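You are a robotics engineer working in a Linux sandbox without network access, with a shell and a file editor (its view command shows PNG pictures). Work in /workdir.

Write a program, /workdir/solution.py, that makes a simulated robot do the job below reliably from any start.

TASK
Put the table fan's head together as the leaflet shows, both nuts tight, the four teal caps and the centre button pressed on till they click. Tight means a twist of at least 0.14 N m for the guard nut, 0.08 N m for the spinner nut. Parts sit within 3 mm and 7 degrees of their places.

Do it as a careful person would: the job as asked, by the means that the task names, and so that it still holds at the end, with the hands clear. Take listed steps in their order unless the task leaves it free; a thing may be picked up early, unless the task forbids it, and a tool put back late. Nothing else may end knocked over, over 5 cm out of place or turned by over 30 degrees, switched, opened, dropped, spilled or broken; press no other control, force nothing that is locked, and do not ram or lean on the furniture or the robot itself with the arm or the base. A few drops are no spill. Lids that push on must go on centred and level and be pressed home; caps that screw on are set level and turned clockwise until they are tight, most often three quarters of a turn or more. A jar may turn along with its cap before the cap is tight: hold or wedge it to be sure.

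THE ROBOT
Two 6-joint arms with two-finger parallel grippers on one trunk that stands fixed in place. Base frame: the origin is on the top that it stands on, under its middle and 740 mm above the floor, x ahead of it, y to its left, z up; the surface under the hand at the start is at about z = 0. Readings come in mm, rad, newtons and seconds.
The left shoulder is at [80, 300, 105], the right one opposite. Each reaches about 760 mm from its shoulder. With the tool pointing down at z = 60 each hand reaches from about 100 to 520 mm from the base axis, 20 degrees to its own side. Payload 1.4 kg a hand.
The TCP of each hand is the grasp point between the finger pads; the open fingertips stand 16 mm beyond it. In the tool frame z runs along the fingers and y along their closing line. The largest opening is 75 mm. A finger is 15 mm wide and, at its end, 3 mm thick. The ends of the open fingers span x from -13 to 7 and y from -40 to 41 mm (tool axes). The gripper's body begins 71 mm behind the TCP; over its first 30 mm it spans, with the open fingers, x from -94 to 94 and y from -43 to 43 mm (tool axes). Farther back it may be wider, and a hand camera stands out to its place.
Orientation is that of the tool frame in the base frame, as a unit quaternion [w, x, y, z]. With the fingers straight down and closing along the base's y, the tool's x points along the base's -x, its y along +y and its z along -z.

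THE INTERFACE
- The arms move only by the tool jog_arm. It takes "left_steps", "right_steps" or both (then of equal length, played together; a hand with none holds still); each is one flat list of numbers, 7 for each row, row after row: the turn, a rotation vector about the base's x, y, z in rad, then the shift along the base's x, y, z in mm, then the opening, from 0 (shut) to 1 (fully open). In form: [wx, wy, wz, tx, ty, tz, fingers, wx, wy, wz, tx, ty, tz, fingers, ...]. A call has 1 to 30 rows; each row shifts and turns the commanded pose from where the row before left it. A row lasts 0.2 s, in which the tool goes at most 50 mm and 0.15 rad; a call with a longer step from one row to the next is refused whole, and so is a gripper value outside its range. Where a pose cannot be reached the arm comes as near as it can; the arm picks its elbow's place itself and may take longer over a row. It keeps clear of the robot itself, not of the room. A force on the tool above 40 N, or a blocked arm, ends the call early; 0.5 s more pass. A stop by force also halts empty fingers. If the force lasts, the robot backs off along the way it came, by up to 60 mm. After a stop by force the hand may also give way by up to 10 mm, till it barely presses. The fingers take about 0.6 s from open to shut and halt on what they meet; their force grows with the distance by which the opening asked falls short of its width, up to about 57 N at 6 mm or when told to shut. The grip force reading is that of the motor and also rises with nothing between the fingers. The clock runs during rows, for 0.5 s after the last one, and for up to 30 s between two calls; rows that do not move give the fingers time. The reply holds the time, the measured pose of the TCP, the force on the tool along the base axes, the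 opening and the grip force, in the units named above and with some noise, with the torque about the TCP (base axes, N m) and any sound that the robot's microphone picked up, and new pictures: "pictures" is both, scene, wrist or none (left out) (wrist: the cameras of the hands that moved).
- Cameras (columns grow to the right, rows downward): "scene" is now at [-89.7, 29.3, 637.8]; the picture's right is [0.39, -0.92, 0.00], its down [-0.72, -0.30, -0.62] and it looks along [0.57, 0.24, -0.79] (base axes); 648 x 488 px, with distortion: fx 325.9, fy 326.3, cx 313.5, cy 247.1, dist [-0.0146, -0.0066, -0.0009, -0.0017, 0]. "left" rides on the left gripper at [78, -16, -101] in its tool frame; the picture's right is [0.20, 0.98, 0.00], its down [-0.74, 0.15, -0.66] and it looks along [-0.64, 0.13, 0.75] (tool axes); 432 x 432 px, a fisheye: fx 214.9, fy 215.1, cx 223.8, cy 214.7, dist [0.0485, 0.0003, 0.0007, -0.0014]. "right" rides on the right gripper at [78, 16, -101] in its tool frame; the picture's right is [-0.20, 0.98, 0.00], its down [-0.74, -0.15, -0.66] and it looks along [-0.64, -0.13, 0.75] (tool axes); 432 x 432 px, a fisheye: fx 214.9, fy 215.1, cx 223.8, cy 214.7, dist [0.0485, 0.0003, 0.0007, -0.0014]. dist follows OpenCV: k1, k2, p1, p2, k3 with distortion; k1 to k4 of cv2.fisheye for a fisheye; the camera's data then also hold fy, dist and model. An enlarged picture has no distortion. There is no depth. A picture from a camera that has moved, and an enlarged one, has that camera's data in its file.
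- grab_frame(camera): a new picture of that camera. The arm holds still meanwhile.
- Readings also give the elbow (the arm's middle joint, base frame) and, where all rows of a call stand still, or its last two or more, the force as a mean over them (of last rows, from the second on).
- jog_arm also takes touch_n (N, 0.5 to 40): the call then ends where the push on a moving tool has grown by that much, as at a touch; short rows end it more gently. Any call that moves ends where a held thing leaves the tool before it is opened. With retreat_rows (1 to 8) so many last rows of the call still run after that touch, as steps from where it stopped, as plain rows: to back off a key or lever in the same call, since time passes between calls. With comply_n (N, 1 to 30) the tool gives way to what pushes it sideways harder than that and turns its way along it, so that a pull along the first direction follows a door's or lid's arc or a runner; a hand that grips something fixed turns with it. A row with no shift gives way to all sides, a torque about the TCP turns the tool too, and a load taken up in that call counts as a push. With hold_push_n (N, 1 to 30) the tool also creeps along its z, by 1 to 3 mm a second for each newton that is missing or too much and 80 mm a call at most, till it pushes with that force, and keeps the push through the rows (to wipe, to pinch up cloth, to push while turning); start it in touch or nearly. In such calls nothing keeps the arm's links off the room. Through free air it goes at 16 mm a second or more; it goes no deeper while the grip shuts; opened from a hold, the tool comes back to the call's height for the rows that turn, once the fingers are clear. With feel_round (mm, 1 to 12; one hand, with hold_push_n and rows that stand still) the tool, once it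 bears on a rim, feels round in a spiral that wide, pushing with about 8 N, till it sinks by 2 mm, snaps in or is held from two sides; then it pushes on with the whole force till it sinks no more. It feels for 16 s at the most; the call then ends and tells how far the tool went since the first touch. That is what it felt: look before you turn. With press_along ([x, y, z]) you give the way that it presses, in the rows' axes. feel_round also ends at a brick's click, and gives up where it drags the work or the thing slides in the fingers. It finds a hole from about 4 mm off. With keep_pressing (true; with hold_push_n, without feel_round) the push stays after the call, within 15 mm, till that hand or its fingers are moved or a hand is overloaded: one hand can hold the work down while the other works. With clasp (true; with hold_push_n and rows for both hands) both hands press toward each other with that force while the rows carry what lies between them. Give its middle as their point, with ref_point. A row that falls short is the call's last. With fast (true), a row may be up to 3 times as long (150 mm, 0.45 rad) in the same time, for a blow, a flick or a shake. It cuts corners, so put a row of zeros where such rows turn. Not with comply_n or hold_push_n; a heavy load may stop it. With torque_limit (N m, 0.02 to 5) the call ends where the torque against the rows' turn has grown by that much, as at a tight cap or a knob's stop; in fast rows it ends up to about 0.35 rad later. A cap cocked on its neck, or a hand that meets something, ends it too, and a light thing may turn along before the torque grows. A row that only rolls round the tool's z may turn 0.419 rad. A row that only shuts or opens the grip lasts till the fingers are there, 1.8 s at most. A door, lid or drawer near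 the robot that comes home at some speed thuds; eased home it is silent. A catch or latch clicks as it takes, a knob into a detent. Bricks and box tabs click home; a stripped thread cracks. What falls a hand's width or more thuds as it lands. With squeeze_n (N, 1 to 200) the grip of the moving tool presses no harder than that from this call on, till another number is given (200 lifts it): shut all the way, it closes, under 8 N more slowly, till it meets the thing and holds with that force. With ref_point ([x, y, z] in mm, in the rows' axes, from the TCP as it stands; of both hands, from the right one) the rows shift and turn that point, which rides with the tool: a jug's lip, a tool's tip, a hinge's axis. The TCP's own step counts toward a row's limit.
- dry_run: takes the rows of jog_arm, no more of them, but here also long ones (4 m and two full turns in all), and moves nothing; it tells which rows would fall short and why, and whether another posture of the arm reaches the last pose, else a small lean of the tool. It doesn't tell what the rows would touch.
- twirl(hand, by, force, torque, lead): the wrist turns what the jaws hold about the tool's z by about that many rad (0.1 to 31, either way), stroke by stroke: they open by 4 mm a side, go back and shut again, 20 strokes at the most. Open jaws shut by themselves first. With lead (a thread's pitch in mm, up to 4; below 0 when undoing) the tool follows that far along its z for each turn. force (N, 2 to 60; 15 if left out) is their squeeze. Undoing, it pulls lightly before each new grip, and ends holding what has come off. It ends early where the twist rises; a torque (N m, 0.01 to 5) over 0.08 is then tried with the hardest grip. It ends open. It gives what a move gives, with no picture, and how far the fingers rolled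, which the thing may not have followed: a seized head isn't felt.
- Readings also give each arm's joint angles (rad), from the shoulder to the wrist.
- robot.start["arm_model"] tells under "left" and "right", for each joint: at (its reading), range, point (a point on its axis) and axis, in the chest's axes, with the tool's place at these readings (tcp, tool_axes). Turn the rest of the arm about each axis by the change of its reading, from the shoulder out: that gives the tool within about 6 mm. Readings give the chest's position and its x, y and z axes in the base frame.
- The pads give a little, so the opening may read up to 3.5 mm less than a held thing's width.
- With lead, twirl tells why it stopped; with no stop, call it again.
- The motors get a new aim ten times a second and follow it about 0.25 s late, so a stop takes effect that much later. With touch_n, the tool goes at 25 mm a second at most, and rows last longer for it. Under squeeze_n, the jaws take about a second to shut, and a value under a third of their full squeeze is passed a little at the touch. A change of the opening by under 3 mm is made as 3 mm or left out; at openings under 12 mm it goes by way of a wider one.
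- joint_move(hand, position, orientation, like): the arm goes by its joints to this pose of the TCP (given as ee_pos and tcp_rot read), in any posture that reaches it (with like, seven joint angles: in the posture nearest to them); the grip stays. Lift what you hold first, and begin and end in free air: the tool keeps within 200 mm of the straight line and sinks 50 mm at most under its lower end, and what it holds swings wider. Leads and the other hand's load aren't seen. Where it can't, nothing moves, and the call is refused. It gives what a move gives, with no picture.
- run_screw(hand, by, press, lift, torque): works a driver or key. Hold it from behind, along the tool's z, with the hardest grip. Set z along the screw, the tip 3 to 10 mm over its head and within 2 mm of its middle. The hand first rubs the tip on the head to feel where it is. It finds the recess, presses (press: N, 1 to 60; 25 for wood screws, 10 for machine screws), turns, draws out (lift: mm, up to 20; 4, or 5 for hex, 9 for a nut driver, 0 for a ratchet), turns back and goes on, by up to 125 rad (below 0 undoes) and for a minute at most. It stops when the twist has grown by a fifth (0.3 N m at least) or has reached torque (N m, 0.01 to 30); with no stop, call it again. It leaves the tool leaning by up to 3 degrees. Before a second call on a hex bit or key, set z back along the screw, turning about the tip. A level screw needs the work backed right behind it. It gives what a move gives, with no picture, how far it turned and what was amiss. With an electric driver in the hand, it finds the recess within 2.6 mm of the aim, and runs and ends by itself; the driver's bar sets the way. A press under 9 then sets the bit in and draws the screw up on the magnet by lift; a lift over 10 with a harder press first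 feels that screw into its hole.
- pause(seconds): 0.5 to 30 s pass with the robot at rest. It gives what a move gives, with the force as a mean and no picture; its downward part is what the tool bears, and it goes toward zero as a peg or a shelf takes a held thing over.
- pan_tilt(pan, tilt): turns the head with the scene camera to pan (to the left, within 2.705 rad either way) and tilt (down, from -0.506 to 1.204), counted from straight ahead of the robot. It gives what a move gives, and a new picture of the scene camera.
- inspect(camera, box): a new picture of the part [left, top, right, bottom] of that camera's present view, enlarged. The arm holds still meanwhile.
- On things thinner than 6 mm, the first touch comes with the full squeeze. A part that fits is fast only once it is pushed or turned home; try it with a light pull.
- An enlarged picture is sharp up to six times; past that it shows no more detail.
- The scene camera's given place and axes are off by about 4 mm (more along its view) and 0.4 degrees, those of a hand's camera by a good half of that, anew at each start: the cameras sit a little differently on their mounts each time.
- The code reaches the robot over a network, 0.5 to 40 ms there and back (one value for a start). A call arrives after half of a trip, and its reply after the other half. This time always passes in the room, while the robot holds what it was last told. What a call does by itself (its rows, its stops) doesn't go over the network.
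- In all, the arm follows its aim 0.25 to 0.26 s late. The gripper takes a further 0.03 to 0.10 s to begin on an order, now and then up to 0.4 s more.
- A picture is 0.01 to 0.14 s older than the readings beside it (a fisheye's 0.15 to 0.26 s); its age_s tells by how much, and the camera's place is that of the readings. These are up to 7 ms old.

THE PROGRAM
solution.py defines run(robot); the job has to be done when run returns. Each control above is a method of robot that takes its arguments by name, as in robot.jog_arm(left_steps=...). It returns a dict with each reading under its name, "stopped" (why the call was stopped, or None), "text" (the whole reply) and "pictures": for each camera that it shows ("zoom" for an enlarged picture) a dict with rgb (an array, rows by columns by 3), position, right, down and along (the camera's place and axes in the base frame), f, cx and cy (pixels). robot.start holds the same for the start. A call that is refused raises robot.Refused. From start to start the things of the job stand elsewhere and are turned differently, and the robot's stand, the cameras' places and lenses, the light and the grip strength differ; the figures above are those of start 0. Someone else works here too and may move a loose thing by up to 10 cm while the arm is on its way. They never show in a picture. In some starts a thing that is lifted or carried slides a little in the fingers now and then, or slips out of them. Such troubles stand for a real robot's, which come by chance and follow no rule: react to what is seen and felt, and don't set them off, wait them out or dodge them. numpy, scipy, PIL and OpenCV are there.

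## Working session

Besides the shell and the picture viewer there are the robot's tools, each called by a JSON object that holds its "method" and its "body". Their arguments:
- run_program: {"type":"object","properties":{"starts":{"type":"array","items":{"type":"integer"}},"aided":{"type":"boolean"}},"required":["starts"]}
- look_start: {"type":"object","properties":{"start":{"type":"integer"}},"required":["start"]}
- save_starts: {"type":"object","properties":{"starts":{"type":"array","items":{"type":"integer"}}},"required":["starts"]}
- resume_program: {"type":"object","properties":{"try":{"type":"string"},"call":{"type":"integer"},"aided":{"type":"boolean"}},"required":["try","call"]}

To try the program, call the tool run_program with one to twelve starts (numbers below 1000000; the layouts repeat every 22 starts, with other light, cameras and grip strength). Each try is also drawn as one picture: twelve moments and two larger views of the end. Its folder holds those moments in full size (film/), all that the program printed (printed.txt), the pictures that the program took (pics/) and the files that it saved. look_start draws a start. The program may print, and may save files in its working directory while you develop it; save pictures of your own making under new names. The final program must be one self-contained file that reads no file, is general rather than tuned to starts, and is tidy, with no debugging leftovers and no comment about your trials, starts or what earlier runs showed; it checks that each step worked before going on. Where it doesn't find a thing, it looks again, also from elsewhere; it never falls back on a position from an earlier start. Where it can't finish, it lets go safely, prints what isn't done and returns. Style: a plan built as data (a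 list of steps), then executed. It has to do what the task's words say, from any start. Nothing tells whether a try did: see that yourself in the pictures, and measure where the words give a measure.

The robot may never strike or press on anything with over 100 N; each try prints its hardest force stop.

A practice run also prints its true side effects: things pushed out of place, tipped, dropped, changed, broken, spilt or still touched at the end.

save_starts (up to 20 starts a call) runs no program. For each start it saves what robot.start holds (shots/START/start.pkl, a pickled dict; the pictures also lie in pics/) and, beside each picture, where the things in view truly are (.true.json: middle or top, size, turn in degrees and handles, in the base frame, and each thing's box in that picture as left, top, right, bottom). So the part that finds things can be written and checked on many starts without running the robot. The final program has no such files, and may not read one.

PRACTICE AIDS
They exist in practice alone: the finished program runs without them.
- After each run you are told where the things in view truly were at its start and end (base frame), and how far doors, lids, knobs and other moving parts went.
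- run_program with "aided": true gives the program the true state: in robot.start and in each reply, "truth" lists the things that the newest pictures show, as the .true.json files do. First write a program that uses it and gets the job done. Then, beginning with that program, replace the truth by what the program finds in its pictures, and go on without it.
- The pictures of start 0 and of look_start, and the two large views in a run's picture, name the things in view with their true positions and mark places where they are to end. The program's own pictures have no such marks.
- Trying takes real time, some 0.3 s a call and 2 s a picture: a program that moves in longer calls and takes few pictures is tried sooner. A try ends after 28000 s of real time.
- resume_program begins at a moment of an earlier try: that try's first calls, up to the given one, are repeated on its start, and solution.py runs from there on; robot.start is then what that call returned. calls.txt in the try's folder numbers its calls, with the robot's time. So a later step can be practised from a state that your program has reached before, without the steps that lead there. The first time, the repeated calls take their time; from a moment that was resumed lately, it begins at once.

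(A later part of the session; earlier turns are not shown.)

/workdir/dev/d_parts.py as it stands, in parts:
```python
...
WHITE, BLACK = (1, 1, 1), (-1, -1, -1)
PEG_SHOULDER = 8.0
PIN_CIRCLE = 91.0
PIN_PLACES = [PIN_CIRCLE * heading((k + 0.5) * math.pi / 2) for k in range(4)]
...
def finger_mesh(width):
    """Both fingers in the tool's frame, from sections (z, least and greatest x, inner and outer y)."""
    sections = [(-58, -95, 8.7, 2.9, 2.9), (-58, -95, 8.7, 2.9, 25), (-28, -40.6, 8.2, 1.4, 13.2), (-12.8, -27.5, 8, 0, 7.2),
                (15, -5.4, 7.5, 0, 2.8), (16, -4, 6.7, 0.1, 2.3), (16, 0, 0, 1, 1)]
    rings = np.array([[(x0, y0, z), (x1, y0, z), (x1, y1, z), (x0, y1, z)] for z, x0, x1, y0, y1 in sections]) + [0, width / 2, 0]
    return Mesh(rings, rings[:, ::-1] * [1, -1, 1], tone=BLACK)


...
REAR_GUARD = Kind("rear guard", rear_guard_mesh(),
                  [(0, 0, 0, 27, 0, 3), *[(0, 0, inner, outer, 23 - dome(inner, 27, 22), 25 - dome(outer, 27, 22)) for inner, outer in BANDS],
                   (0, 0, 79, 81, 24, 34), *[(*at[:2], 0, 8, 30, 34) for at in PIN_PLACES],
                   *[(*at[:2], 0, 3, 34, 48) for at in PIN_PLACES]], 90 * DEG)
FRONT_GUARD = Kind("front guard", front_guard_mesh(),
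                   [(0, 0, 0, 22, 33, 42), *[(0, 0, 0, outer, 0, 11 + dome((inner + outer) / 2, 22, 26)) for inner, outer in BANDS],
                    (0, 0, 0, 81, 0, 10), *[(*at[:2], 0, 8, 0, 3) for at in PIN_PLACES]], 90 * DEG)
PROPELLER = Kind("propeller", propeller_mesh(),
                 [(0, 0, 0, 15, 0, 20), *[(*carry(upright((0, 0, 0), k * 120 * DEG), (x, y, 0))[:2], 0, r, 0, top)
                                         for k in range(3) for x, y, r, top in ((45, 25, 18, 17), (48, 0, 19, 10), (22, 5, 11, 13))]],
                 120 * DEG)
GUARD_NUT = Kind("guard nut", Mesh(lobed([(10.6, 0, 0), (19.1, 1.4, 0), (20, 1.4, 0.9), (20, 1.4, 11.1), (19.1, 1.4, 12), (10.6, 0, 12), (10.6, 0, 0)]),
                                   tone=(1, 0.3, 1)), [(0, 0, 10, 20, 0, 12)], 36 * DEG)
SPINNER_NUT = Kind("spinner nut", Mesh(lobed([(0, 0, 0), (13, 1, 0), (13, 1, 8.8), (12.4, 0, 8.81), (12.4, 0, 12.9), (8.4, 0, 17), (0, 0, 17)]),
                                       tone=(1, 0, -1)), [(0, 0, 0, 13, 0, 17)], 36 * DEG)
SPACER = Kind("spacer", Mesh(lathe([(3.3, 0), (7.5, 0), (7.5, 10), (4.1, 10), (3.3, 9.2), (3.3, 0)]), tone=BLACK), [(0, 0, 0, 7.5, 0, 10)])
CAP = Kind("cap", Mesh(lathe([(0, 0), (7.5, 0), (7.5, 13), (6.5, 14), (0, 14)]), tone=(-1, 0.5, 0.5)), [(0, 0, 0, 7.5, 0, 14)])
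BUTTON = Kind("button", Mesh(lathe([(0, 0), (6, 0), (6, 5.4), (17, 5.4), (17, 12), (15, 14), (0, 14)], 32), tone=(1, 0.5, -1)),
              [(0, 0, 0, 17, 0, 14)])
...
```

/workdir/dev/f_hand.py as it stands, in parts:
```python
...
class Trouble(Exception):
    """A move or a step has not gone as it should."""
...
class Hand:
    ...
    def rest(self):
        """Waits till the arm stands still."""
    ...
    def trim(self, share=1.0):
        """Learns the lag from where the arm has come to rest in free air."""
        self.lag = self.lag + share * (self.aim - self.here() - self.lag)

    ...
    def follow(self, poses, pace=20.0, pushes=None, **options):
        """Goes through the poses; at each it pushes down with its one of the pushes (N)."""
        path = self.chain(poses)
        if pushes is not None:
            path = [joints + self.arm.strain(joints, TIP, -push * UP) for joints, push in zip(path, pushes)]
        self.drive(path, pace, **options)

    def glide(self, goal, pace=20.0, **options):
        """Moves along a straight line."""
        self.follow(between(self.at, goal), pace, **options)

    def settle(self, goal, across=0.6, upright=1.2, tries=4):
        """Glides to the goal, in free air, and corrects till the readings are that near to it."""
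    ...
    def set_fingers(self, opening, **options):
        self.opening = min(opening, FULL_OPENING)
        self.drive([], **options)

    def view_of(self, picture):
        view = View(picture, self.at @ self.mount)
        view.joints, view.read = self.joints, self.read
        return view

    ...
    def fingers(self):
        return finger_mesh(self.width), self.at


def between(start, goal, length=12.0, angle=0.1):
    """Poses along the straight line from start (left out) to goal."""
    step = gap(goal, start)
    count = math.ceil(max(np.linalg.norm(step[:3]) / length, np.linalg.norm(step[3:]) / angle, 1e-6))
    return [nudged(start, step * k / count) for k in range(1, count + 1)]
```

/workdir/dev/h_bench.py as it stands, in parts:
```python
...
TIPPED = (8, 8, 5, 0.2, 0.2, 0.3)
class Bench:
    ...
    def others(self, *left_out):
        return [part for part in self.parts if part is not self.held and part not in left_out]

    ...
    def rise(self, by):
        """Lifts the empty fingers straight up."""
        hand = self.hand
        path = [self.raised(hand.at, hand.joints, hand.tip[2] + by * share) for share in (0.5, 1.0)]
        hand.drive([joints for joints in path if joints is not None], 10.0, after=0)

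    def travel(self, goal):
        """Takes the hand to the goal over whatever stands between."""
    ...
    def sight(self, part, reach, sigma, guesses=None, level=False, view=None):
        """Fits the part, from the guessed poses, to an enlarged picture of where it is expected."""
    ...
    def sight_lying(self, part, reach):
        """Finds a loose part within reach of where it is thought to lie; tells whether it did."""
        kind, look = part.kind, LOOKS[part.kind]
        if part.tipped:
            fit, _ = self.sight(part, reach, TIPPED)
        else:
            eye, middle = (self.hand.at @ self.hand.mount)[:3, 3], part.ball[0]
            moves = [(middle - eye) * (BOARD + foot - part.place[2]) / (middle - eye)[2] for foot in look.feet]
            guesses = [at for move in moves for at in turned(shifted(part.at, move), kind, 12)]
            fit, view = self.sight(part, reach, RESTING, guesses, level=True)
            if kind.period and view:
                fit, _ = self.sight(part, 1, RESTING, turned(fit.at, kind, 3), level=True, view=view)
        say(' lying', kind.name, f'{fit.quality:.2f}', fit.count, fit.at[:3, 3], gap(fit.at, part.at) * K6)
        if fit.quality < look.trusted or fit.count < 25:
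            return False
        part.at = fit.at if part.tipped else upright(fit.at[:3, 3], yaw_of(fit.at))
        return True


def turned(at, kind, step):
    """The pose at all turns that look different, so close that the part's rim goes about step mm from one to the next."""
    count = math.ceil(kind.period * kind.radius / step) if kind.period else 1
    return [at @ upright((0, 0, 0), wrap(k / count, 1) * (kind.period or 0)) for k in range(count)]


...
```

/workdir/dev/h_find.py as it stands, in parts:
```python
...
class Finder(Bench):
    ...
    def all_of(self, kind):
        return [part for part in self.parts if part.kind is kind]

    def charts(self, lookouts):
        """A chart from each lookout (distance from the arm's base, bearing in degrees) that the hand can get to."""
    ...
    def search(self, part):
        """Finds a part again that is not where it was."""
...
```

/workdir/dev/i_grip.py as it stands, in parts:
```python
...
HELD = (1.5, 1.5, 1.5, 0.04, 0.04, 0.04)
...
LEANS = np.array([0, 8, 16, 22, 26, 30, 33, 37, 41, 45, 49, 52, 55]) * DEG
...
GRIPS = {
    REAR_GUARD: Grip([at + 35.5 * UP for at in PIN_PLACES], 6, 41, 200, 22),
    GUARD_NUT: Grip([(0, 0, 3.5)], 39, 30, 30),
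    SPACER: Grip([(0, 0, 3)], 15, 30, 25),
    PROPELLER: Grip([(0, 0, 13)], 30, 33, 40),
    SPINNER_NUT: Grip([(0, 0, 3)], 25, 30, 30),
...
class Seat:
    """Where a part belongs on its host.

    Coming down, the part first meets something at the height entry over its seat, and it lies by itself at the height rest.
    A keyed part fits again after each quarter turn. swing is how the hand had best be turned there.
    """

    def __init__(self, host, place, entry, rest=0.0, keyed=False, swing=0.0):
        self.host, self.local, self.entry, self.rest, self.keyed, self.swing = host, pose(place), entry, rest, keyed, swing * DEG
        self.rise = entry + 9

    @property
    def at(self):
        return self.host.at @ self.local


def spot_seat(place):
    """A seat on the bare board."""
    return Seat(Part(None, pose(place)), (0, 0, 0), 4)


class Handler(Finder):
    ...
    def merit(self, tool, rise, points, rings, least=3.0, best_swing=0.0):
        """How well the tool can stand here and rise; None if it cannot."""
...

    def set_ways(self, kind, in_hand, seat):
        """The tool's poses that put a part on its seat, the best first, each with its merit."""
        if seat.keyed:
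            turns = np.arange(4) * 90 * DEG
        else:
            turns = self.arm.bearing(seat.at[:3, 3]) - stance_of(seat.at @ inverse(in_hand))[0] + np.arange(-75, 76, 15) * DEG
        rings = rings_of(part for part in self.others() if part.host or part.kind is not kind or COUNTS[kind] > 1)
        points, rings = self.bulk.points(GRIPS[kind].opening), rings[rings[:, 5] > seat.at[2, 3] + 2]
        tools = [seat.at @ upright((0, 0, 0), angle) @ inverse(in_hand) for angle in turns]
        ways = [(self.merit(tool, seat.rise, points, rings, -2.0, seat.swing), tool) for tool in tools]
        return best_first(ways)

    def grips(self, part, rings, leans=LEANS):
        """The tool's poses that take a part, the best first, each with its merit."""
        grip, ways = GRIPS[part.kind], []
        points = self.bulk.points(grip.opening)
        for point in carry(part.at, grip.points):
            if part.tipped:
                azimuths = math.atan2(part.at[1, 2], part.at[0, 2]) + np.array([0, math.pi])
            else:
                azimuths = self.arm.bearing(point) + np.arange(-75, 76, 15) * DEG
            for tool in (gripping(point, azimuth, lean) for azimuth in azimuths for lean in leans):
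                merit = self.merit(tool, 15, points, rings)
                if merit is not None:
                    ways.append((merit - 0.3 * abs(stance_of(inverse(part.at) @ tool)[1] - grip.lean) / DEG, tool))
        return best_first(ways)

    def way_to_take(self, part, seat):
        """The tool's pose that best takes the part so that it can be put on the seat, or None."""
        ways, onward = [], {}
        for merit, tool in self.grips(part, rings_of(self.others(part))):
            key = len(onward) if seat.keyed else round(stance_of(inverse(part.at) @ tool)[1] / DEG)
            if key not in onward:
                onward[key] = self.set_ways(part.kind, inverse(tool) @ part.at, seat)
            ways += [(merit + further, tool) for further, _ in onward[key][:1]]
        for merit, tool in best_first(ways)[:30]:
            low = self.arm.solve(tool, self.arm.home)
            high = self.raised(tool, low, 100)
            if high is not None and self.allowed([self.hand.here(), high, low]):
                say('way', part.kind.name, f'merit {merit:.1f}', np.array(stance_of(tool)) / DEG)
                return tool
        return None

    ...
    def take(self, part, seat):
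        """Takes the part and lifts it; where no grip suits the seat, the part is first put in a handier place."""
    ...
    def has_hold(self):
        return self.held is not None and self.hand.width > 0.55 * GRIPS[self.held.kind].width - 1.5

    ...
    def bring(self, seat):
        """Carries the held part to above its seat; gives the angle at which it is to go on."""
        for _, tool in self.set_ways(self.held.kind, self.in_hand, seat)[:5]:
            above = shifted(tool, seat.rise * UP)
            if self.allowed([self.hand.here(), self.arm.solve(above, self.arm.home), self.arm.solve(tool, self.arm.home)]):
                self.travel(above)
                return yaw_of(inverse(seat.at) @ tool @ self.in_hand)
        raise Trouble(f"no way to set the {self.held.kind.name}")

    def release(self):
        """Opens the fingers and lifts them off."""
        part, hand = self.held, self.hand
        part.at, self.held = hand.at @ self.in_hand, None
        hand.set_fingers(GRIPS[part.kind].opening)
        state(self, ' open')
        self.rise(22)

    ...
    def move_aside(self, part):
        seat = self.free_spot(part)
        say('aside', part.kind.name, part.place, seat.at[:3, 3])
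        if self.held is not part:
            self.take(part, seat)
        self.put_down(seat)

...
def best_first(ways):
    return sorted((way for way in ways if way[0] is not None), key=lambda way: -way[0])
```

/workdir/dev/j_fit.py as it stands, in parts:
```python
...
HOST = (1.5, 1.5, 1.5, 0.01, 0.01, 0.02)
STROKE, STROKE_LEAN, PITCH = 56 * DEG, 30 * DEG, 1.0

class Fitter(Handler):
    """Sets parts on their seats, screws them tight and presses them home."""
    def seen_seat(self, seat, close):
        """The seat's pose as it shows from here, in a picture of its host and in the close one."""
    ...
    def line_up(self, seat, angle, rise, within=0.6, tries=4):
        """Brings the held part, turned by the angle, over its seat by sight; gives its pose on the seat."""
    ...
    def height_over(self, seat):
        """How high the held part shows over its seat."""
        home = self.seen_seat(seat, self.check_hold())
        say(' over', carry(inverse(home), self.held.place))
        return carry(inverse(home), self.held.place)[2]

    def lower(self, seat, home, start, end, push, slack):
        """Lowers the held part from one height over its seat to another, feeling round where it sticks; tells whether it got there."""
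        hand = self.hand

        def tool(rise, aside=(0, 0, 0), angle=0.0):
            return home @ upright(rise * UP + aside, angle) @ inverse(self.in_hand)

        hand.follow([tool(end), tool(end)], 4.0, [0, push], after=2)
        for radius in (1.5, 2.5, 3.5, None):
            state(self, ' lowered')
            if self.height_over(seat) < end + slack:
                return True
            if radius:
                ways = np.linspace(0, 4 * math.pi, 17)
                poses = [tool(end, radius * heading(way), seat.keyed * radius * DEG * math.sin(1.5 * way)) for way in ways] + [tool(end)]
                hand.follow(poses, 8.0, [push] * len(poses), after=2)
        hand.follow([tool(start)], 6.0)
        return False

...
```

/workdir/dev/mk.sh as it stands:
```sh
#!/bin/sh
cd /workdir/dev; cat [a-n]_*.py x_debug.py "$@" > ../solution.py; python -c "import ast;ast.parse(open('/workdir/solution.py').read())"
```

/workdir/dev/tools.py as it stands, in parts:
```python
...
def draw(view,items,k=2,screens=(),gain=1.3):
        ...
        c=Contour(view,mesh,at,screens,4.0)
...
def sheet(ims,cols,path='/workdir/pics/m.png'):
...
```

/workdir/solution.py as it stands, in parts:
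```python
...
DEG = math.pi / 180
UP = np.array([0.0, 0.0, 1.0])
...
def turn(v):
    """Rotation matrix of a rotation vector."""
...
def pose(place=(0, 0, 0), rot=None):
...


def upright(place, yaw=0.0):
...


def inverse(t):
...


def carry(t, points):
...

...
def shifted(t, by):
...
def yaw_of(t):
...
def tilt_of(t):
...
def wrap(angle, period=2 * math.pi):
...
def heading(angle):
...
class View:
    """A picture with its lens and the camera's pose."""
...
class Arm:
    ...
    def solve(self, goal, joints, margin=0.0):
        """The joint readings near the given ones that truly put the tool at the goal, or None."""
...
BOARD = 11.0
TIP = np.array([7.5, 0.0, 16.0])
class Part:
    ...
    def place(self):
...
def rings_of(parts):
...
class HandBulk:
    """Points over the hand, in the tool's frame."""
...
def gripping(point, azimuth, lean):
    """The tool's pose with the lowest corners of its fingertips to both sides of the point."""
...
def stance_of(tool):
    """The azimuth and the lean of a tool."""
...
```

```bash
cd /workdir/dev; python - <<'E'
def sub(f,a,b,n=1):
    s=open(f).read(); assert s.count(a)>=1,(f,a); open(f,'w').write(s.replace(a,b,n))
sub('d_parts.py','PEG_SHOULDER = 8.0\n','PEG_SHOULDER, REAR_GUARD_FOOT, FRONT_GUARD_FOOT = 8.0, 62.0, 34.0\n')
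sub('i_grip.py','''    Coming down, the part first meets something at the height entry over its seat, and it lies by itself at the height rest.
    A keyed part fits again after each quarter turn. swing is how the hand had best be turned there.
    """

    def __init__(self, host, place, entry, rest=0.0, keyed=False, swing=0.0):
        self.host, self.local, self.entry, self.rest, self.keyed, self.swing = host, pose(place), entry, rest, keyed, swing * DEG
        self.rise = entry + 9
''','''    On its way down the part passes gates (height over the seat, how closely it must be lined up there), the last one with
    the push (N); it lies by itself at the height rest. A keyed part fits again after each quarter turn. swing is how the
    hand had best be turned there.
    """

    def __init__(self, host, place, gates, rest=0.0, push=2.5, keyed=False, swing=0.0):
        self.host, self.local, self.gates, self.rest, self.push = host, pose(place), gates, rest, push
        self.keyed, self.swing, self.rise = keyed, swing * DEG, gates[0][0] + 8
''')
sub('i_grip.py','(0, 0, 0), 4)','(0, 0, 0), [(6, 2.0)])')
sub('i_grip.py','def set_ways(self, kind, in_hand, seat):','def set_ways(self, part, in_hand, seat):')
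sub('i_grip.py','''        rings = rings_of(part for part in self.others() if part.host or part.kind is not kind or COUNTS[kind] > 1)
        points, rings = self.bulk.points(GRIPS[kind].opening)''','''        rings = rings_of(self.others(part))
        points, rings = self.bulk.points(GRIPS[part.kind].opening)''')
sub('i_grip.py','self.set_ways(part.kind, inv','self.set_ways(part, inv')
sub('i_grip.py','self.set_ways(self.held.kind, ','self.set_ways(self.held, ')
sub('h_bench.py','''        if part.tipped:
            fit, _ = self.sight(part, reach, TIPPED)''','''        standing = not part.tipped and part.place[2] < BOARD + 20
        if not standing:
            fit, _ = self.sight(part, reach, TIPPED)''')
sub('h_bench.py','part.at = fit.at if part.tipped else upright(fit.at[:3, 3], yaw_of(fit.at))','part.at = upright(fit.at[:3, 3], yaw_of(fit.at)) if standing else fit.at')
s=open('j_fit.py').read(); i=s.index('    def lower(self')
s=s[:i]+'''    def lower(self, seat, home, end, passed):
        """Lowers the held part to a height over its seat, feeling round where it sticks; tells whether it got below passed."""
        hand = self.hand

        def tool(aside=(0, 0, 0), angle=0.0):
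            return home @ upright(end * UP + aside, angle) @ inverse(self.in_hand)

        way = between(hand.at, tool())
        hand.follow(way + [tool()], 4.0, [0] * len(way) + [seat.push], after=2)
        for radius in (1.5, 2.5, 3.5):
            state(self, ' lowered')
            if self.height_over(seat) < passed:
                return True
            circle = [tool(radius * heading(angle), seat.keyed * radius * DEG * math.sin(1.5 * angle)) for angle in np.arange(17) * 45 * DEG]
            hand.follow(circle + [tool()], 8.0, [0.7 * seat.push] * 18, after=2)
        return self.height_over(seat) < passed

    def set_on(self, part, seat):
        """Takes the part and lets it down on its seat; it stays in the fingers."""
        if self.held is not part:
            self.take(part, seat)
        angle = self.bring(seat)
        for gate, within in seat.gates[:-1]:
            self.line_up(seat, angle, gate + 6, within)
        gate, within = seat.gates[-1]
        end = max(gate - 4, seat.rest)
        for _ in range(3):
            home = self.line_up(seat, angle, gate + 4.5, within)
            self.hand.trim()
            if self.lower(seat, home, end, (gate + end) / 2) and (end == seat.rest or self.lower(seat, home, seat.rest, seat.rest + 1.2)):
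                return
            self.ease()
            self.hand.glide(home @ pose((gate + 4.5) * UP) @ inverse(self.in_hand), 6.0)
        raise Trouble(f"the {part.kind.name} does not go on")

    def ease(self):
        """Takes the push off."""
        self.hand.follow([self.hand.at], 10.0)

    def seen_on(self, part, seat):
        """Where the part, with the fingers off it, shows in its seat's frame; None if it does not show."""
        kind = part.kind
        fit, view = self.sight(part, 4, HELD, [part.at] if kind.radius > 30 else turned(part.at, kind, 3))
        if fit.quality < 0.8 * LOOKS[kind].trusted:
            say(' on', kind.name, 'lost', f'{fit.quality:.2f}')
            return None
        there = inverse(self.seen_seat(seat, view)) @ fit.at
        say(' on', kind.name, f'{fit.quality:.2f}', there[:3, 3], f'tilt {tilt_of(there) / DEG:.1f} yaw {yaw_of(there) / DEG:.1f}')
        return there

    def confirm(self, part, seat, height=0.0):
        """Checks by sight that the part lies straight and at most that high over its seat; from then on it goes with its host."""
        there = self.seen_on(part, seat)
        if there is None:
            raise Trouble(f"the {part.kind.name} does not show on its seat")
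        if np.linalg.norm(there[:2, 3]) > 2.5 or there[2, 3] > height + 1.4 or tilt_of(there) > 4 * DEG:
            part.at = seat.at @ there
            raise Trouble(f"the {part.kind.name} does not sit right")
        seat.receive(part, height, yaw_of(there))

    def slip_on(self, part, seat):
        """Puts on a part that lies on its seat by its weight."""
        self.set_on(part, seat)
        self.ease()
        self.release()
        self.confirm(part, seat)

    def arc(self, point, end, lean=STROKE_LEAN):
        """Poses that swing the fingertips about the upright through the point, to the end azimuth or as far as the arm gets."""
        poses, joints, start = [], self.hand.joints, stance_of(self.hand.at)[0]
        for azimuth in np.linspace(start, end, 1 + math.ceil(abs(end - start) / 0.135 + 1e-6))[1:]:
            joints = self.arm.solve(gripping(point, azimuth, lean), joints, 0.01)
            if joints is None:
                break
            poses.append(gripping(point, azimuth, lean))
        return poses

    def start_thread(self, nut, seat):
        """Sets the nut on its thread and turns it till it holds against a light pull."""
        hand, bearing = self.hand, self.arm.bearing(seat.at[:3, 3])
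        self.set_on(nut, seat)
        for _ in range(3):
            point, (azimuth, lean) = hand.tip, stance_of(hand.at)
            poses = [hand.at] + self.arc(point, bearing - STROKE, lean)
            hand.follow(poses, 20.0, [3.0] * len(poses))
            state(self, ' started')
            self.ease()
            low = hand.at
            hand.follow([low], 10.0, [-1.3], after=2)
            state(self, ' pulled')
            caught = hand.at[2, 3] - low[2, 3] < 3
            hand.follow([low] + ([] if caught else self.arc(point, azimuth, lean)), 20.0)
            if caught:
                self.release()
                seat.receive(nut, seat.rest)
                return
        raise Trouble(f"the {nut.kind.name} does not catch its thread")

    def screw(self, nut, seat, twist):
        """Runs the nut down its thread, stroke by stroke, and tightens it with the twist (N m)."""
        hand, bearing, opening = self.hand, self.arm.bearing(nut.place), GRIPS[nut.kind].width + 13
        height, stiff, hand.opening = (inverse(seat.at) @ nut.at)[2, 3], False, opening
        azimuth = np.clip(stance_of(hand.at)[0], bearing - 40 * DEG, bearing + 40 * DEG)
        self.travel(gripping(nut.place + 20 * UP, azimuth, STROKE_LEAN))
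        hand.settle(gripping(nut.place + NUT_GRIP * UP, azimuth, STROKE_LEAN), 1.5, 2.0)
        for stroke in range(45):
            point, hand.opening = seat.at[:3, 3] + (height + NUT_GRIP) * UP, opening
            hand.follow(self.arc(point, bearing + STROKE), 30.0, before=1)
            if stiff or stroke % 4 == 0:
                hand.trim(0.5)
                there = self.seen_on(nut, seat)
                height = height if there is None else max(there[2, 3], 0.0)
            if stiff and height < 1.3:
                if self.tighten(point, twist):
                    hand.set_fingers(opening)
                    self.rise(22)
                    seat.receive(nut)
                    return
                stiff = False
            else:
                hand.opening = 0.0
                hand.follow(self.arc(point, bearing - STROKE), 30.0, before=1, after=2, squeeze_n=14, torque_limit=0.6 * twist)
                state(self, f' stroke {stroke}')
                stiff, height = bool(hand.stopped), max(0.0, height - PITCH * STROKE / math.pi)
            seat.receive(nut, height)
        raise Trouble(f"the {nut.kind.name} does not get tight")

    def tighten(self, point, twist):
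        """Turns on in small steps till the twist has twice been felt; tells whether it was."""
        hand, felt = self.hand, 0
        hand.set_fingers(0, squeeze_n=35)
        azimuth = stance_of(hand.at)[0]
        for step in range(1, 26):
            hand.follow([gripping(point, azimuth - step * 4 * DEG, STROKE_LEAN)], 10.0, after=2)
            felt = felt + 1 if hand.moment[2] > twist else 0
            say('  twist', step * 4, f'{(azimuth - stance_of(hand.at)[0]) / DEG:.1f}', hand.moment, hand.width)
            if felt == 2:
                break
        self.ease()
        return felt == 2

    def push_home(self, most):
        """Pushes straight down, harder and harder up to most (N), till a click is heard; tells whether one was."""
        hand, start = self.hand, self.hand.at
        for push in np.arange(7, most, 2.0):
            if not hand.has_clicked():
                hand.follow([shifted(start, (hand.at[2, 3] - start[2, 3] - 0.5) * UP)], 6.0, [push], after=3)
                state(self, f' push {push}')
        hand.follow([start], 10.0)
        return hand.has_clicked()

    def snap_on(self, part, seat, most):
        """Sets the part on and presses it till it clicks: first in the fingers, and failing that with their tips."""
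        hand = self.hand
        if part.host is None:
            hand.sounds.clear()
            self.set_on(part, seat)
            clicked = self.push_home(most)
            self.release()
            if clicked:
                self.seen_on(part, seat)
                seat.receive(part)
                return
            self.confirm(part, seat, seat.rest)
        self.press_top(part, seat, most + 4)

    def press_top(self, part, seat, most):
        hand, top = self.hand, carry(part.at, part.kind.height * UP)
        points, rings = self.bulk.points(0), rings_of(self.others(part))
        tools = [gripping(top, self.arm.bearing(top) + swing * DEG, lean) for swing in range(-60, 61, 15) for lean in LEANS[4:]]
        ways = best_first((self.merit(tool, 12, points, rings), tool) for tool in tools)
        if not ways:
            raise Trouble(f"no way to press the {part.kind.name}")
        hand.opening = 0.0
        self.travel(shifted(ways[0][1], 12 * UP))
        fit, _ = self.sight(part, 4, HELD)
        if fit.quality < 0.8 * LOOKS[part.kind].trusted:
            raise Trouble(f"the {part.kind.name} does not show on its seat")
        tool = shifted(ways[0][1], fit.at[:3, 3] - part.place)
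        hand.settle(shifted(tool, 4 * UP), 1.0, 2.0)
        hand.follow([tool, tool], 4.0, [0, 3.0], after=2)
        clicked = self.push_home(most)
        self.rise(22)
        there = self.seen_on(part, seat)
        if not clicked and (there is None or there[2, 3] > seat.rest / 3):
            raise Trouble(f"the {part.kind.name} does not click")
        seat.receive(part)

    def recover(self):
        """Brings things into a known state after a step has gone wrong."""
        hand, part = self.hand, self.held
        hand.rest()
        self.ease()
        if part is not None and not self.has_hold():
            part.at, self.held = pose(np.r_[(hand.at @ self.in_hand)[:2, 3], BOARD]), None
            hand.set_fingers(GRIPS[part.kind].opening)
            self.rise(30)
            self.search(part)
        elif part is None:
            hand.set_fingers(hand.width + 10)
            self.rise(22)

    def withdraw(self):
        """Puts down what is still held and takes the hand clear of the fan."""
        if self.has_hold():
            self.move_aside(self.held)
        next(self.charts(LOOKOUTS[-1:] + LOOKOUTS), None)
'''
s=s.replace('STROKE, STROKE_LEAN, PITCH = 56 * DEG, 30 * DEG, 1.0','STROKE, STROKE_LEAN, NUT_GRIP, PITCH = 56 * DEG, 30 * DEG, 4.2, 1.0')
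open('j_fit.py','w').write(s)
sub('i_grip.py','''        return self.host.at @ self.local


def spot''','''        return self.host.at @ self.local

    def receive(self, part, height=0.0, angle=0.0):
        """From now on the part counts as sitting here, that high and turned by about the angle."""
        part.host, part.local = self.host, self.local @ upright(height * UP, angle - self.keyed * wrap(angle, 90 * DEG))


def spot''')
sub('f_hand.py','''    def view_of(''','''    def has_clicked(self):
        return any("snap" in sound or "click" in sound for sound in self.sounds)

    def view_of(''')
E
cat > n_plan.py <<'E'


# ---------------------------------------------------------------- the job

GUARD_NUT_TWIST, SPINNER_NUT_TWIST = 0.33, 0.22


def preparation(fitter):
    return [
        ("find the housing", fitter.find_housing),
        ("learn the arm's errors", fitter.calibrate),
        ("find the parts", fitter.survey),
        ("clear the way for the guards", fitter.clear_the_way),
    ]


def assembly(fitter):
    """The leaflet's steps, each as its name, its action and that action's arguments."""
    housing, caps = fitter.housing, fitter.all_of(CAP)
    rear, guard_nut, spacer, propeller, spinner, front, button = (
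        fitter.all_of(kind)[0] for kind in (REAR_GUARD, GUARD_NUT, SPACER, PROPELLER, SPINNER_NUT, FRONT_GUARD, BUTTON))
    collar = Seat(housing, 65 * UP, [(50, 3.0), (12, 0.6)], rest=6.0, swing=45)
    shaft_end = Seat(housing, 107 * UP, [(8, 0.6)], rest=6.4, swing=45)
    return [
        ("put the rear guard on", fitter.slip_on, rear,
         Seat(housing, REAR_GUARD_FOOT * UP, [(53, 2.5), (15, 1.2), (2.5, 0.4)], push=1.0, keyed=True)),
        ("start the guard nut", fitter.start_thread, guard_nut, collar),
        ("tighten the guard nut", fitter.screw, guard_nut, collar, GUARD_NUT_TWIST),
        ("put the spacer on", fitter.slip_on, spacer, Seat(housing, 77 * UP, [(38, 0.6)], push=2.0)),
        ("put the propeller on", fitter.slip_on, propeller, Seat(housing, 87 * UP, [(28, 0.6)], push=2.0)),
        ("start the spinner nut", fitter.start_thread, spinner, shaft_end),
        ("tighten the spinner nut", fitter.screw, spinner, shaft_end, SPINNER_NUT_TWIST),
        ("put the front guard on", fitter.slip_on, front, Seat(rear, FRONT_GUARD_FOOT * UP, [(14, 0.6)], push=2.0, keyed=True)),
        *[(f"press cap {number} on", fitter.snap_on, cap, Seat(rear, pin + 37 * UP, [(11, 0.6)], rest=1.4), 18)
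          for number, (cap, pin) in enumerate(zip(caps, PIN_PLACES), 1)],
        ("press the centre button on", fitter.snap_on, button, Seat(front, 36.6 * UP, [(5.4, 0.6)], rest=1.4), 28),
    ]


def execute(fitter, steps, tries=4):
    """Does the steps in their order, each one again where it goes wrong; gives the names of those that are not done."""
    for number, (name, action, *arguments) in enumerate(steps):
        for attempt in range(tries):
            try:
                begin(fitter, name)
                if attempt:
                    fitter.recover()
                action(*arguments)
                break
            except (Trouble, fitter.robot.Refused) as trouble:
                print(f"{name}: {trouble}")
        else:
            return [step[0] for step in steps[number:]]
    return []


def run(robot):
    fitter = Fitter(robot)
    undone = execute(fitter, preparation(fitter))
    undone = undone + ["put the head together"] if undone else execute(fitter, assembly(fitter))
    undone += execute(fitter, [("take the hand clear", fitter.withdraw)])
    print("Not done: " + "; ".join(undone) if undone else "The fan's head is put together.")
E
cat > x_debug.py <<'E'

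import os, pickle, time, sys, types, glob, traceback, builtins
np.set_printoptions(formatter={'float': lambda v: f'{v:.2f}'}, linewidth=200)
K6 = np.array([1, 1, 1, 1 / DEG, 1 / DEG, 1 / DEG])
SHOWN = [0]; LOG = open('log.txt', 'w', buffering=1); T0 = time.time(); CURRENT = []
def say(*a): builtins.print(f'[{SHOWN[0]}]', *a, file=LOG)
def print(*a): builtins.print(f'[{SHOWN[0]}]', *a); say('!!', *a)
def show(view, items, name, fit=None, screens=()):
    os.makedirs('dbg', exist_ok=True); SHOWN[0] += 1
    cv2.imwrite(f'dbg/{SHOWN[0]:03d}.png', view.rgb[..., ::-1], [cv2.IMWRITE_PNG_COMPRESSION, 1]) if False else None
    names = {id(k.mesh): k.name for k in globals().values() if isinstance(k, Kind)}
    ref = lambda items: [(names.get(id(m), 2 * m.points[:, 1].__abs__().min()), a) for m, a in items]
    pickle.dump(dict(jpg=cv2.imencode('.jpg', view.rgb, [1, 97])[1], camera=view.camera, focal=view.focal, middle=view.middle, fisheye=view.fisheye,
                     name=name + (f' q{fit.quality:.2f} n{fit.count}' if fit else ''), items=ref(items), screens=ref(screens)), open(f'dbg/{SHOWN[0]:03d}.pkl', 'wb'))
class Counter:
    def __init__(s, robot, n=0): s.r, s.n, s.start, s.Refused = robot, n, robot.start, robot.Refused
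    def __getattr__(s, k):
        f = getattr(s.r, k)
        def g(**kw):
            s.n += 1; r = f(**kw)
            if k in ('jog_arm', 'pause'):
                extra = [l[:110] for l in r['text'].split('\n') if l[:4] not in ('left', 'righ', 'ches', 'head', '') and l[:2] != 't:']
                if extra: say('   >>', extra)
            return r
        return g
def _module():
    m = types.ModuleType(__name__); m.__dict__.update(globals()); sys.modules[__name__] = m
class _P(pickle.Pickler):
    def persistent_id(s, o):
        if isinstance(o, Kind): return ('kind', o.name)
        if isinstance(o, Counter): return ('robot', '')
        if isinstance(o, HandBulk): return ('bulk', '')
class _U(pickle.Unpickler):
    def find_class(s, m, n):
        return globals()[n] if m in ('<run_path>', '__main__') else super().find_class(m, n)
    def persistent_load(s, p):
        return s.robot if p[0] == 'robot' else HandBulk() if p[0] == 'bulk' else {k.name: k for k in globals().values() if isinstance(k, Kind)}[p[1]]
def begin(b, name):
    b.hand.reply = dict(t=b.hand.reply['t'], left_gripper_force=0); os.makedirs('ck', exist_ok=True)
    _module(); _P(open(f'ck/{b.robot.n}.pkl', 'wb')).dump((b, b.robot.n, name)); say('==', name, 'call', b.robot.n, f't{b.hand.reply["t"]:.0f} wall{time.time() - T0:.0f} cpu{time.process_time():.0f}')
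def restore(robot, run, call):
    _module(); u = _U(open(f'/workdir/runs/{run}/ck/{call}.pkl', 'rb')); u.robot = Counter(robot)
    b, u.robot.n, name = u.load()
    return b, name
def state(b, tag=''):
    h = b.hand; az, ln = stance_of(h.at)
    say(f'{tag} t{h.reply["t"]:.0f} tip', carry(h.at, TIP), f'az{az / DEG:.1f} lean{ln / DEG:.1f} w{h.width} g{h.reply["left_gripper_force"]}', 'F', h.force, 'M', h.moment)
_run = run
def run(robot):
    try: _run(Counter(robot))
    except Exception: print(traceback.format_exc()[-700:])
    say('== end', f'wall{time.time() - T0:.0f} cpu{time.process_time():.0f}')
def resume(robot, name, call, last=None):
    b, step = restore(robot, name, call)
    steps = preparation(b); names = [s[0] for s in steps]
    if step in names:
        if execute(b, steps[names.index(step):]): return
        step = None
    steps = assembly(b); names = [s[0] for s in steps]
    print(execute(b, steps[names.index(step) if step else 0:names.index(last) + 1 if last else None]))
    if not last: b.withdraw()
E
cat > dv.py <<'E'
# usage: dv.py run cols scale numbers...   (a-b ranges allowed; run:number for others)
exec(open('/workdir/dev/tools.py').read())
KN={k.name:k for k in list(globals().values()) if isinstance(k,Kind)}
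def rv(run,n):
    d=pickle.load(open(f'/workdir/runs/{run}/dbg/{n:03d}.pkl','rb'))
    v=View(dict(rgb=cv2.imdecode(d['jpg'],1),f=d['focal'][0],fy=d['focal'][1],cx=d['middle'][0],cy=d['middle'][1],model='fisheye' if d['fisheye'] else '',dist=d['fisheye']),d['camera'])
    un=lambda L:[(KN[m].mesh if isinstance(m,str) else finger_mesh(m),a) for m,a in L]
    v.name=f'{run[4:]} {n} '+d['name']; v.items=un(d['items']); v.screens=un(d['screens']); return v
if __name__=='__main__':
    run,cols,k=sys.argv[1],int(sys.argv[2]),float(sys.argv[3]); ims=[]
    for a in sys.argv[4:]:
        if ':' in a: run,a=a.split(':')
        a=[int(x) for x in a.split('-')]
        for n in range(a[0],a[-1]+1):
            v=rv(run,n); ims.append(draw(v,v.items,k*432/max(v.size),v.screens))
    sheet(ims,cols)
E
sh mk.sh; python -m pyflakes ../solution.py 2>/dev/null | head; wc ../solution.py; df -h /workdir | tail -1; du -sh ../runs
```

```text
 1891 11448 93257 ../solution.py
/dev/vda        252G  2.1G   80G   3% /
598M	../runs
```

```bash
cd /workdir/dev; python - <<'E'
s=open('x_debug.py').read()
s=s.replace("    cv2.imwrite(f'dbg/{SHOWN[0]:03d}.png', view.rgb[..., ::-1], [cv2.IMWRITE_PNG_COMPRESSION, 1]) if False else None\n","")
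s=s.replace("items=ref(items), screens=ref(screens))","items=ref(items), screens=ref(screens), truth=CURRENT[:])")
s=s.replace("s.n += 1; r = f(**kw)\n","s.n += 1; r = f(**kw)\n            if k in ('inspect', 'grab_frame'): CURRENT[:] = r.get('truth') or []\n")
open('x_debug.py','w').write(s)
E
sh mk.sh
```

```text
(no output)
```

{"method": "run_program", "body": {"starts": [2,5,9,15], "aided": true}}

```text
start 2: the program ran to its end; ended at 156 s after 201 calls; force stops 0; side effects: none; picture: runs/032_start2/film.png
truly, at the start (base frame, mm): rear guard middle [775.0, 83.0, 35.0], turned 180.0 degrees; shaft spacer middle [535.0, 260.0, 24.0], turned -180.0 degrees; fan propeller middle [641.0, 278.0, 21.0], turned 159.0 degrees; front guard middle [260.0, 83.0, 32.0], turned 180.0 degrees; guard nut middle [476.0, 197.0, 17.0], turned 100.0 degrees; spinner nut middle [403.0, 124.0, 20.0], turned 87.0 degrees; guard cap middle [323.0, 265.0, 18.0], turned -54.0 degrees; guard cap middle [473.0, 275.0, 18.0], turned 95.0 degrees; guard cap middle [356.0, 242.0, 18.0], turned 107.0 degrees; guard cap middle [316.0, 203.0, 18.0], turned -9.0 degrees; centre button middle [234.0, 271.0, 18.0], turned 124.0 degrees; fan head leaflet middle [439.0, -161.0, 133.0], turned -174.0 degrees; fan job board middle [510.0, 145.0, 21.0], turned 180.0 degrees; fan housing middle [510.0, 100.0, 69.0], turned 180.0 degrees
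truly, at the end (base frame, mm): rear guard middle [510.0, 100.0, 97.0], turned 180.0 degrees; fan propeller middle [641.0, 278.0, 21.0], turned 159.0 degrees; front guard middle [260.0, 83.0, 32.0], turned 180.0 degrees; guard nut middle [422.0, 235.0, 17.0], turned 154.0 degrees; spinner nut middle [403.0, 124.0, 20.0], turned 87.0 degrees; guard cap middle [323.0, 265.0, 18.0], turned -54.0 degrees; guard cap middle [473.0, 275.0, 18.0], turned 95.0 degrees; guard cap middle [356.0, 242.0, 18.0], turned 107.0 degrees; guard cap middle [316.0, 203.0, 18.0], turned -9.0 degrees; centre button middle [234.0, 271.0, 18.0], turned 124.0 degrees; fan head leaflet middle [439.0, -161.0, 133.0], turned -174.0 degrees; fan job board middle [510.0, 145.0, 21.0], turned 180.0 degrees; fan housing middle [510.0, 100.0, 69.0], turned -180.0 degrees
[72] start the guard nut: no free way for the hand
[72] start the guard nut: no free way for the hand
[72] start the guard nut: no free way for the hand
[72] start the guard nut: no free way for the hand
[72] take the hand clear: the arm was stopped: stopped in row 14 (left hand): the held thing left the tool
[76] Not done: start the guard nut; tighten the guard nut; put the spacer on; put the propeller on; start the spinner nut; tighten the spinner nut; put the front guard on; press cap 1 on; press cap 2 on; press cap 3 on; press cap 4 on; press the centre button on

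start 5: the program ran to its end; ended at 1141 s after 994 calls; force stops 0; side effects: none; picture: runs/032_start5/film.png
truly, at the start (base frame, mm): rear guard middle [712.0, 89.0, 35.0], turned 179.0 degrees; shaft spacer middle [535.0, 260.0, 24.0], turned -180.0 degrees; fan propeller middle [695.0, 271.0, 21.0], turned -173.0 degrees; front guard middle [260.0, 83.0, 32.0], turned 180.0 degrees; guard nut middle [480.0, 187.0, 17.0], turned 0.0 degrees; spinner nut middle [298.0, 217.0, 20.0], turned -146.0 degrees; guard cap middle [372.0, 121.0, 18.0], turned -14.0 degrees; guard cap middle [346.0, 200.0, 18.0], turned -147.0 degrees; guard cap middle [340.0, 252.0, 18.0], turned -87.0 degrees; guard cap middle [410.0, 120.0, 18.0], turned -166.0 degrees; centre button middle [184.0, 255.0, 18.0], turned -156.0 degrees; fan job board middle [510.0, 145.0, 21.0], turned -180.0 degrees; fan head leaflet middle [556.0, -154.0, 133.0], turned 178.0 degrees; fan housing middle [510.0, 100.0, 69.0], turned -180.0 degrees
truly, at the end (base frame, mm): rear guard middle [510.0, 100.0, 97.0], turned -178.0 degrees; fan propeller middle [508.0, 105.0, 108.0], turned 168.0 degrees; front guard middle [510.0, 100.0, 128.0], turned -178.0 degrees; guard nut middle [510.0, 100.0, 82.0], turned -32.0 degrees; spinner nut middle [510.0, 100.0, 127.0], turned -108.0 degrees; guard cap middle [444.0, 162.0, 117.0], turned -48.0 degrees; guard cap middle [572.0, 166.0, 117.0], turned -101.0 degrees; guard cap middle [577.0, 38.0, 117.0], turned -100.0 degrees; guard cap middle [448.0, 33.0, 117.0], turned -130.0 degrees; centre button middle [510.0, 100.0, 150.0], turned 171.0 degrees; fan head leaflet middle [556.0, -154.0, 133.0], turned 178.0 degrees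; fan job board middle [510.0, 145.0, 21.0], turned 180.0 degrees; fan housing middle [510.0, 100.0, 69.0], turned -180.0 degrees
[261] press cap 3 on: no free way for the hand
[349] press cap 4 on: the cap does not go on
[385] The fan's head is put together.

start 9: the program ran to its end; ended at 142 s after 179 calls; force stops 0; side effects: none; picture: runs/032_start9/film.png
truly, at the start (base frame, mm): rear guard middle [775.0, 83.0, 35.0], turned -180.0 degrees; shaft spacer middle [535.0, 260.0, 24.0], turned -180.0 degrees; fan propeller middle [698.0, 261.0, 21.0], turned -177.0 degrees; front guard middle [195.0, 96.0, 32.0], turned -180.0 degrees; guard nut middle [490.0, 205.0, 17.0], turned -180.0 degrees; spinner nut middle [572.0, 271.0, 20.0], turned 82.0 degrees; guard cap middle [332.0, 105.0, 18.0], turned 138.0 degrees; guard cap middle [422.0, 265.0, 18.0], turned -180.0 degrees; guard cap middle [389.0, 126.0, 18.0], turned 109.0 degrees; guard cap middle [425.0, 214.0, 18.0], turned -121.0 degrees; centre button middle [228.0, 294.0, 18.0], turned -113.0 degrees; fan head leaflet middle [484.0, -181.0, 133.0], turned 175.0 degrees; fan job board middle [510.0, 145.0, 21.0], turned -180.0 degrees; fan housing middle [510.0, 100.0, 69.0], turned -180.0 degrees; stabiliser job board middle [510.0, -63.0, -173.0], turned 180.0 degrees
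truly, at the end (base frame, mm): rear guard middle [510.0, 100.0, 97.0], turned -180.0 degrees; shaft spacer middle [535.0, 260.0, 24.0], turned -180.0 degrees; fan propeller middle [698.0, 261.0, 21.0], turned -177.0 degrees; front guard middle [195.0, 96.0, 32.0], turned -180.0 degrees; guard nut middle [475.0, 262.0, 17.0], turned -98.0 degrees; spinner nut middle [572.0, 271.0, 20.0], turned 82.0 degrees; guard cap middle [332.0, 105.0, 18.0], turned 138.0 degrees; guard cap middle [422.0, 265.0, 18.0], turned 180.0 degrees; guard cap middle [389.0, 126.0, 18.0], turned 109.0 degrees; guard cap middle [425.0, 214.0, 18.0], turned -121.0 degrees; centre button middle [228.0, 294.0, 18.0], turned -113.0 degrees; fan head leaflet middle [484.0, -181.0, 133.0], turned 175.0 degrees; fan job board middle [510.0, 145.0, 21.0], turned 180.0 degrees; fan housing middle [510.0, 100.0, 69.0], turned 180.0 degrees; stabiliser job board middle [510.0, -63.0, -173.0], turned 180.0 degrees
[72] start the guard nut: no free way for the hand
[72] start the guard nut: no free way for the hand
[72] start the guard nut: no free way for the hand
[72] start the guard nut: no free way for the hand
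[76] Not done: start the guard nut; tighten the guard nut; put the spacer on; put the propeller on; start the spinner nut; tighten the spinner nut; put the front guard on; press cap 1 on; press cap 2 on; press cap 3 on; press cap 4 on; press the centre button on

start 15: the program ran to its end; ended at 141 s after 182 calls; force stops 0; side effects: none; picture: runs/032_start15/film.png
truly, at the start (base frame, mm): rear guard middle [775.0, 83.0, 35.0], turned 180.0 degrees; shaft spacer middle [535.0, 260.0, 24.0], turned -180.0 degrees; fan propeller middle [663.0, 278.0, 21.0], turned 108.0 degrees; front guard middle [205.0, 77.0, 32.0], turned -176.0 degrees; guard nut middle [490.0, 205.0, 17.0], turned 180.0 degrees; spinner nut middle [376.0, 202.0, 20.0], turned -164.0 degrees; guard cap middle [334.0, 205.0, 18.0], turned -54.0 degrees; guard cap middle [302.0, 197.0, 18.0], turned -75.0 degrees; guard cap middle [322.0, 261.0, 18.0], turned 15.0 degrees; guard cap middle [427.0, 270.0, 18.0], turned -34.0 degrees; fan head leaflet middle [505.0, -176.0, 133.0], turned -179.0 degrees; fan job board middle [510.0, 145.0, 21.0], turned -180.0 degrees; fan housing middle [510.0, 100.0, 69.0], turned -180.0 degrees
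truly, at the end (base frame, mm): rear guard middle [510.0, 100.0, 97.0], turned 179.0 degrees; shaft spacer middle [535.0, 260.0, 24.0], turned -180.0 degrees; fan propeller middle [663.0, 278.0, 21.0], turned 108.0 degrees; front guard middle [205.0, 77.0, 32.0], turned -176.0 degrees; guard nut middle [475.0, 260.0, 17.0], turned -113.0 degrees; spinner nut middle [376.0, 202.0, 20.0], turned -164.0 degrees; guard cap middle [334.0, 205.0, 18.0], turned -54.0 degrees; guard cap middle [302.0, 197.0, 18.0], turned -75.0 degrees; guard cap middle [322.0, 261.0, 18.0], turned 15.0 degrees; guard cap middle [427.0, 270.0, 18.0], turned -34.0 degrees; centre button middle [184.0, 254.0, 18.0], turned 135.0 degrees; fan head leaflet middle [505.0, -176.0, 133.0], turned -179.0 degrees; fan job board middle [510.0, 145.0, 21.0], turned 180.0 degrees; fan housing middle [510.0, 100.0, 69.0], turned 180.0 degrees
[75] start the guard nut: no free way for the hand
[75] start the guard nut: no free way for the hand
[75] start the guard nut: no free way for the hand
[75] start the guard nut: no free way for the hand
[79] Not done: start the guard nut; tighten the guard nut; put the spacer on; put the propeller on; start the spinner nut; tighten the spinner nut; put the front guard on; press cap 1 on; press cap 2 on; press cap 3 on; press cap 4 on; press the centre button on
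```

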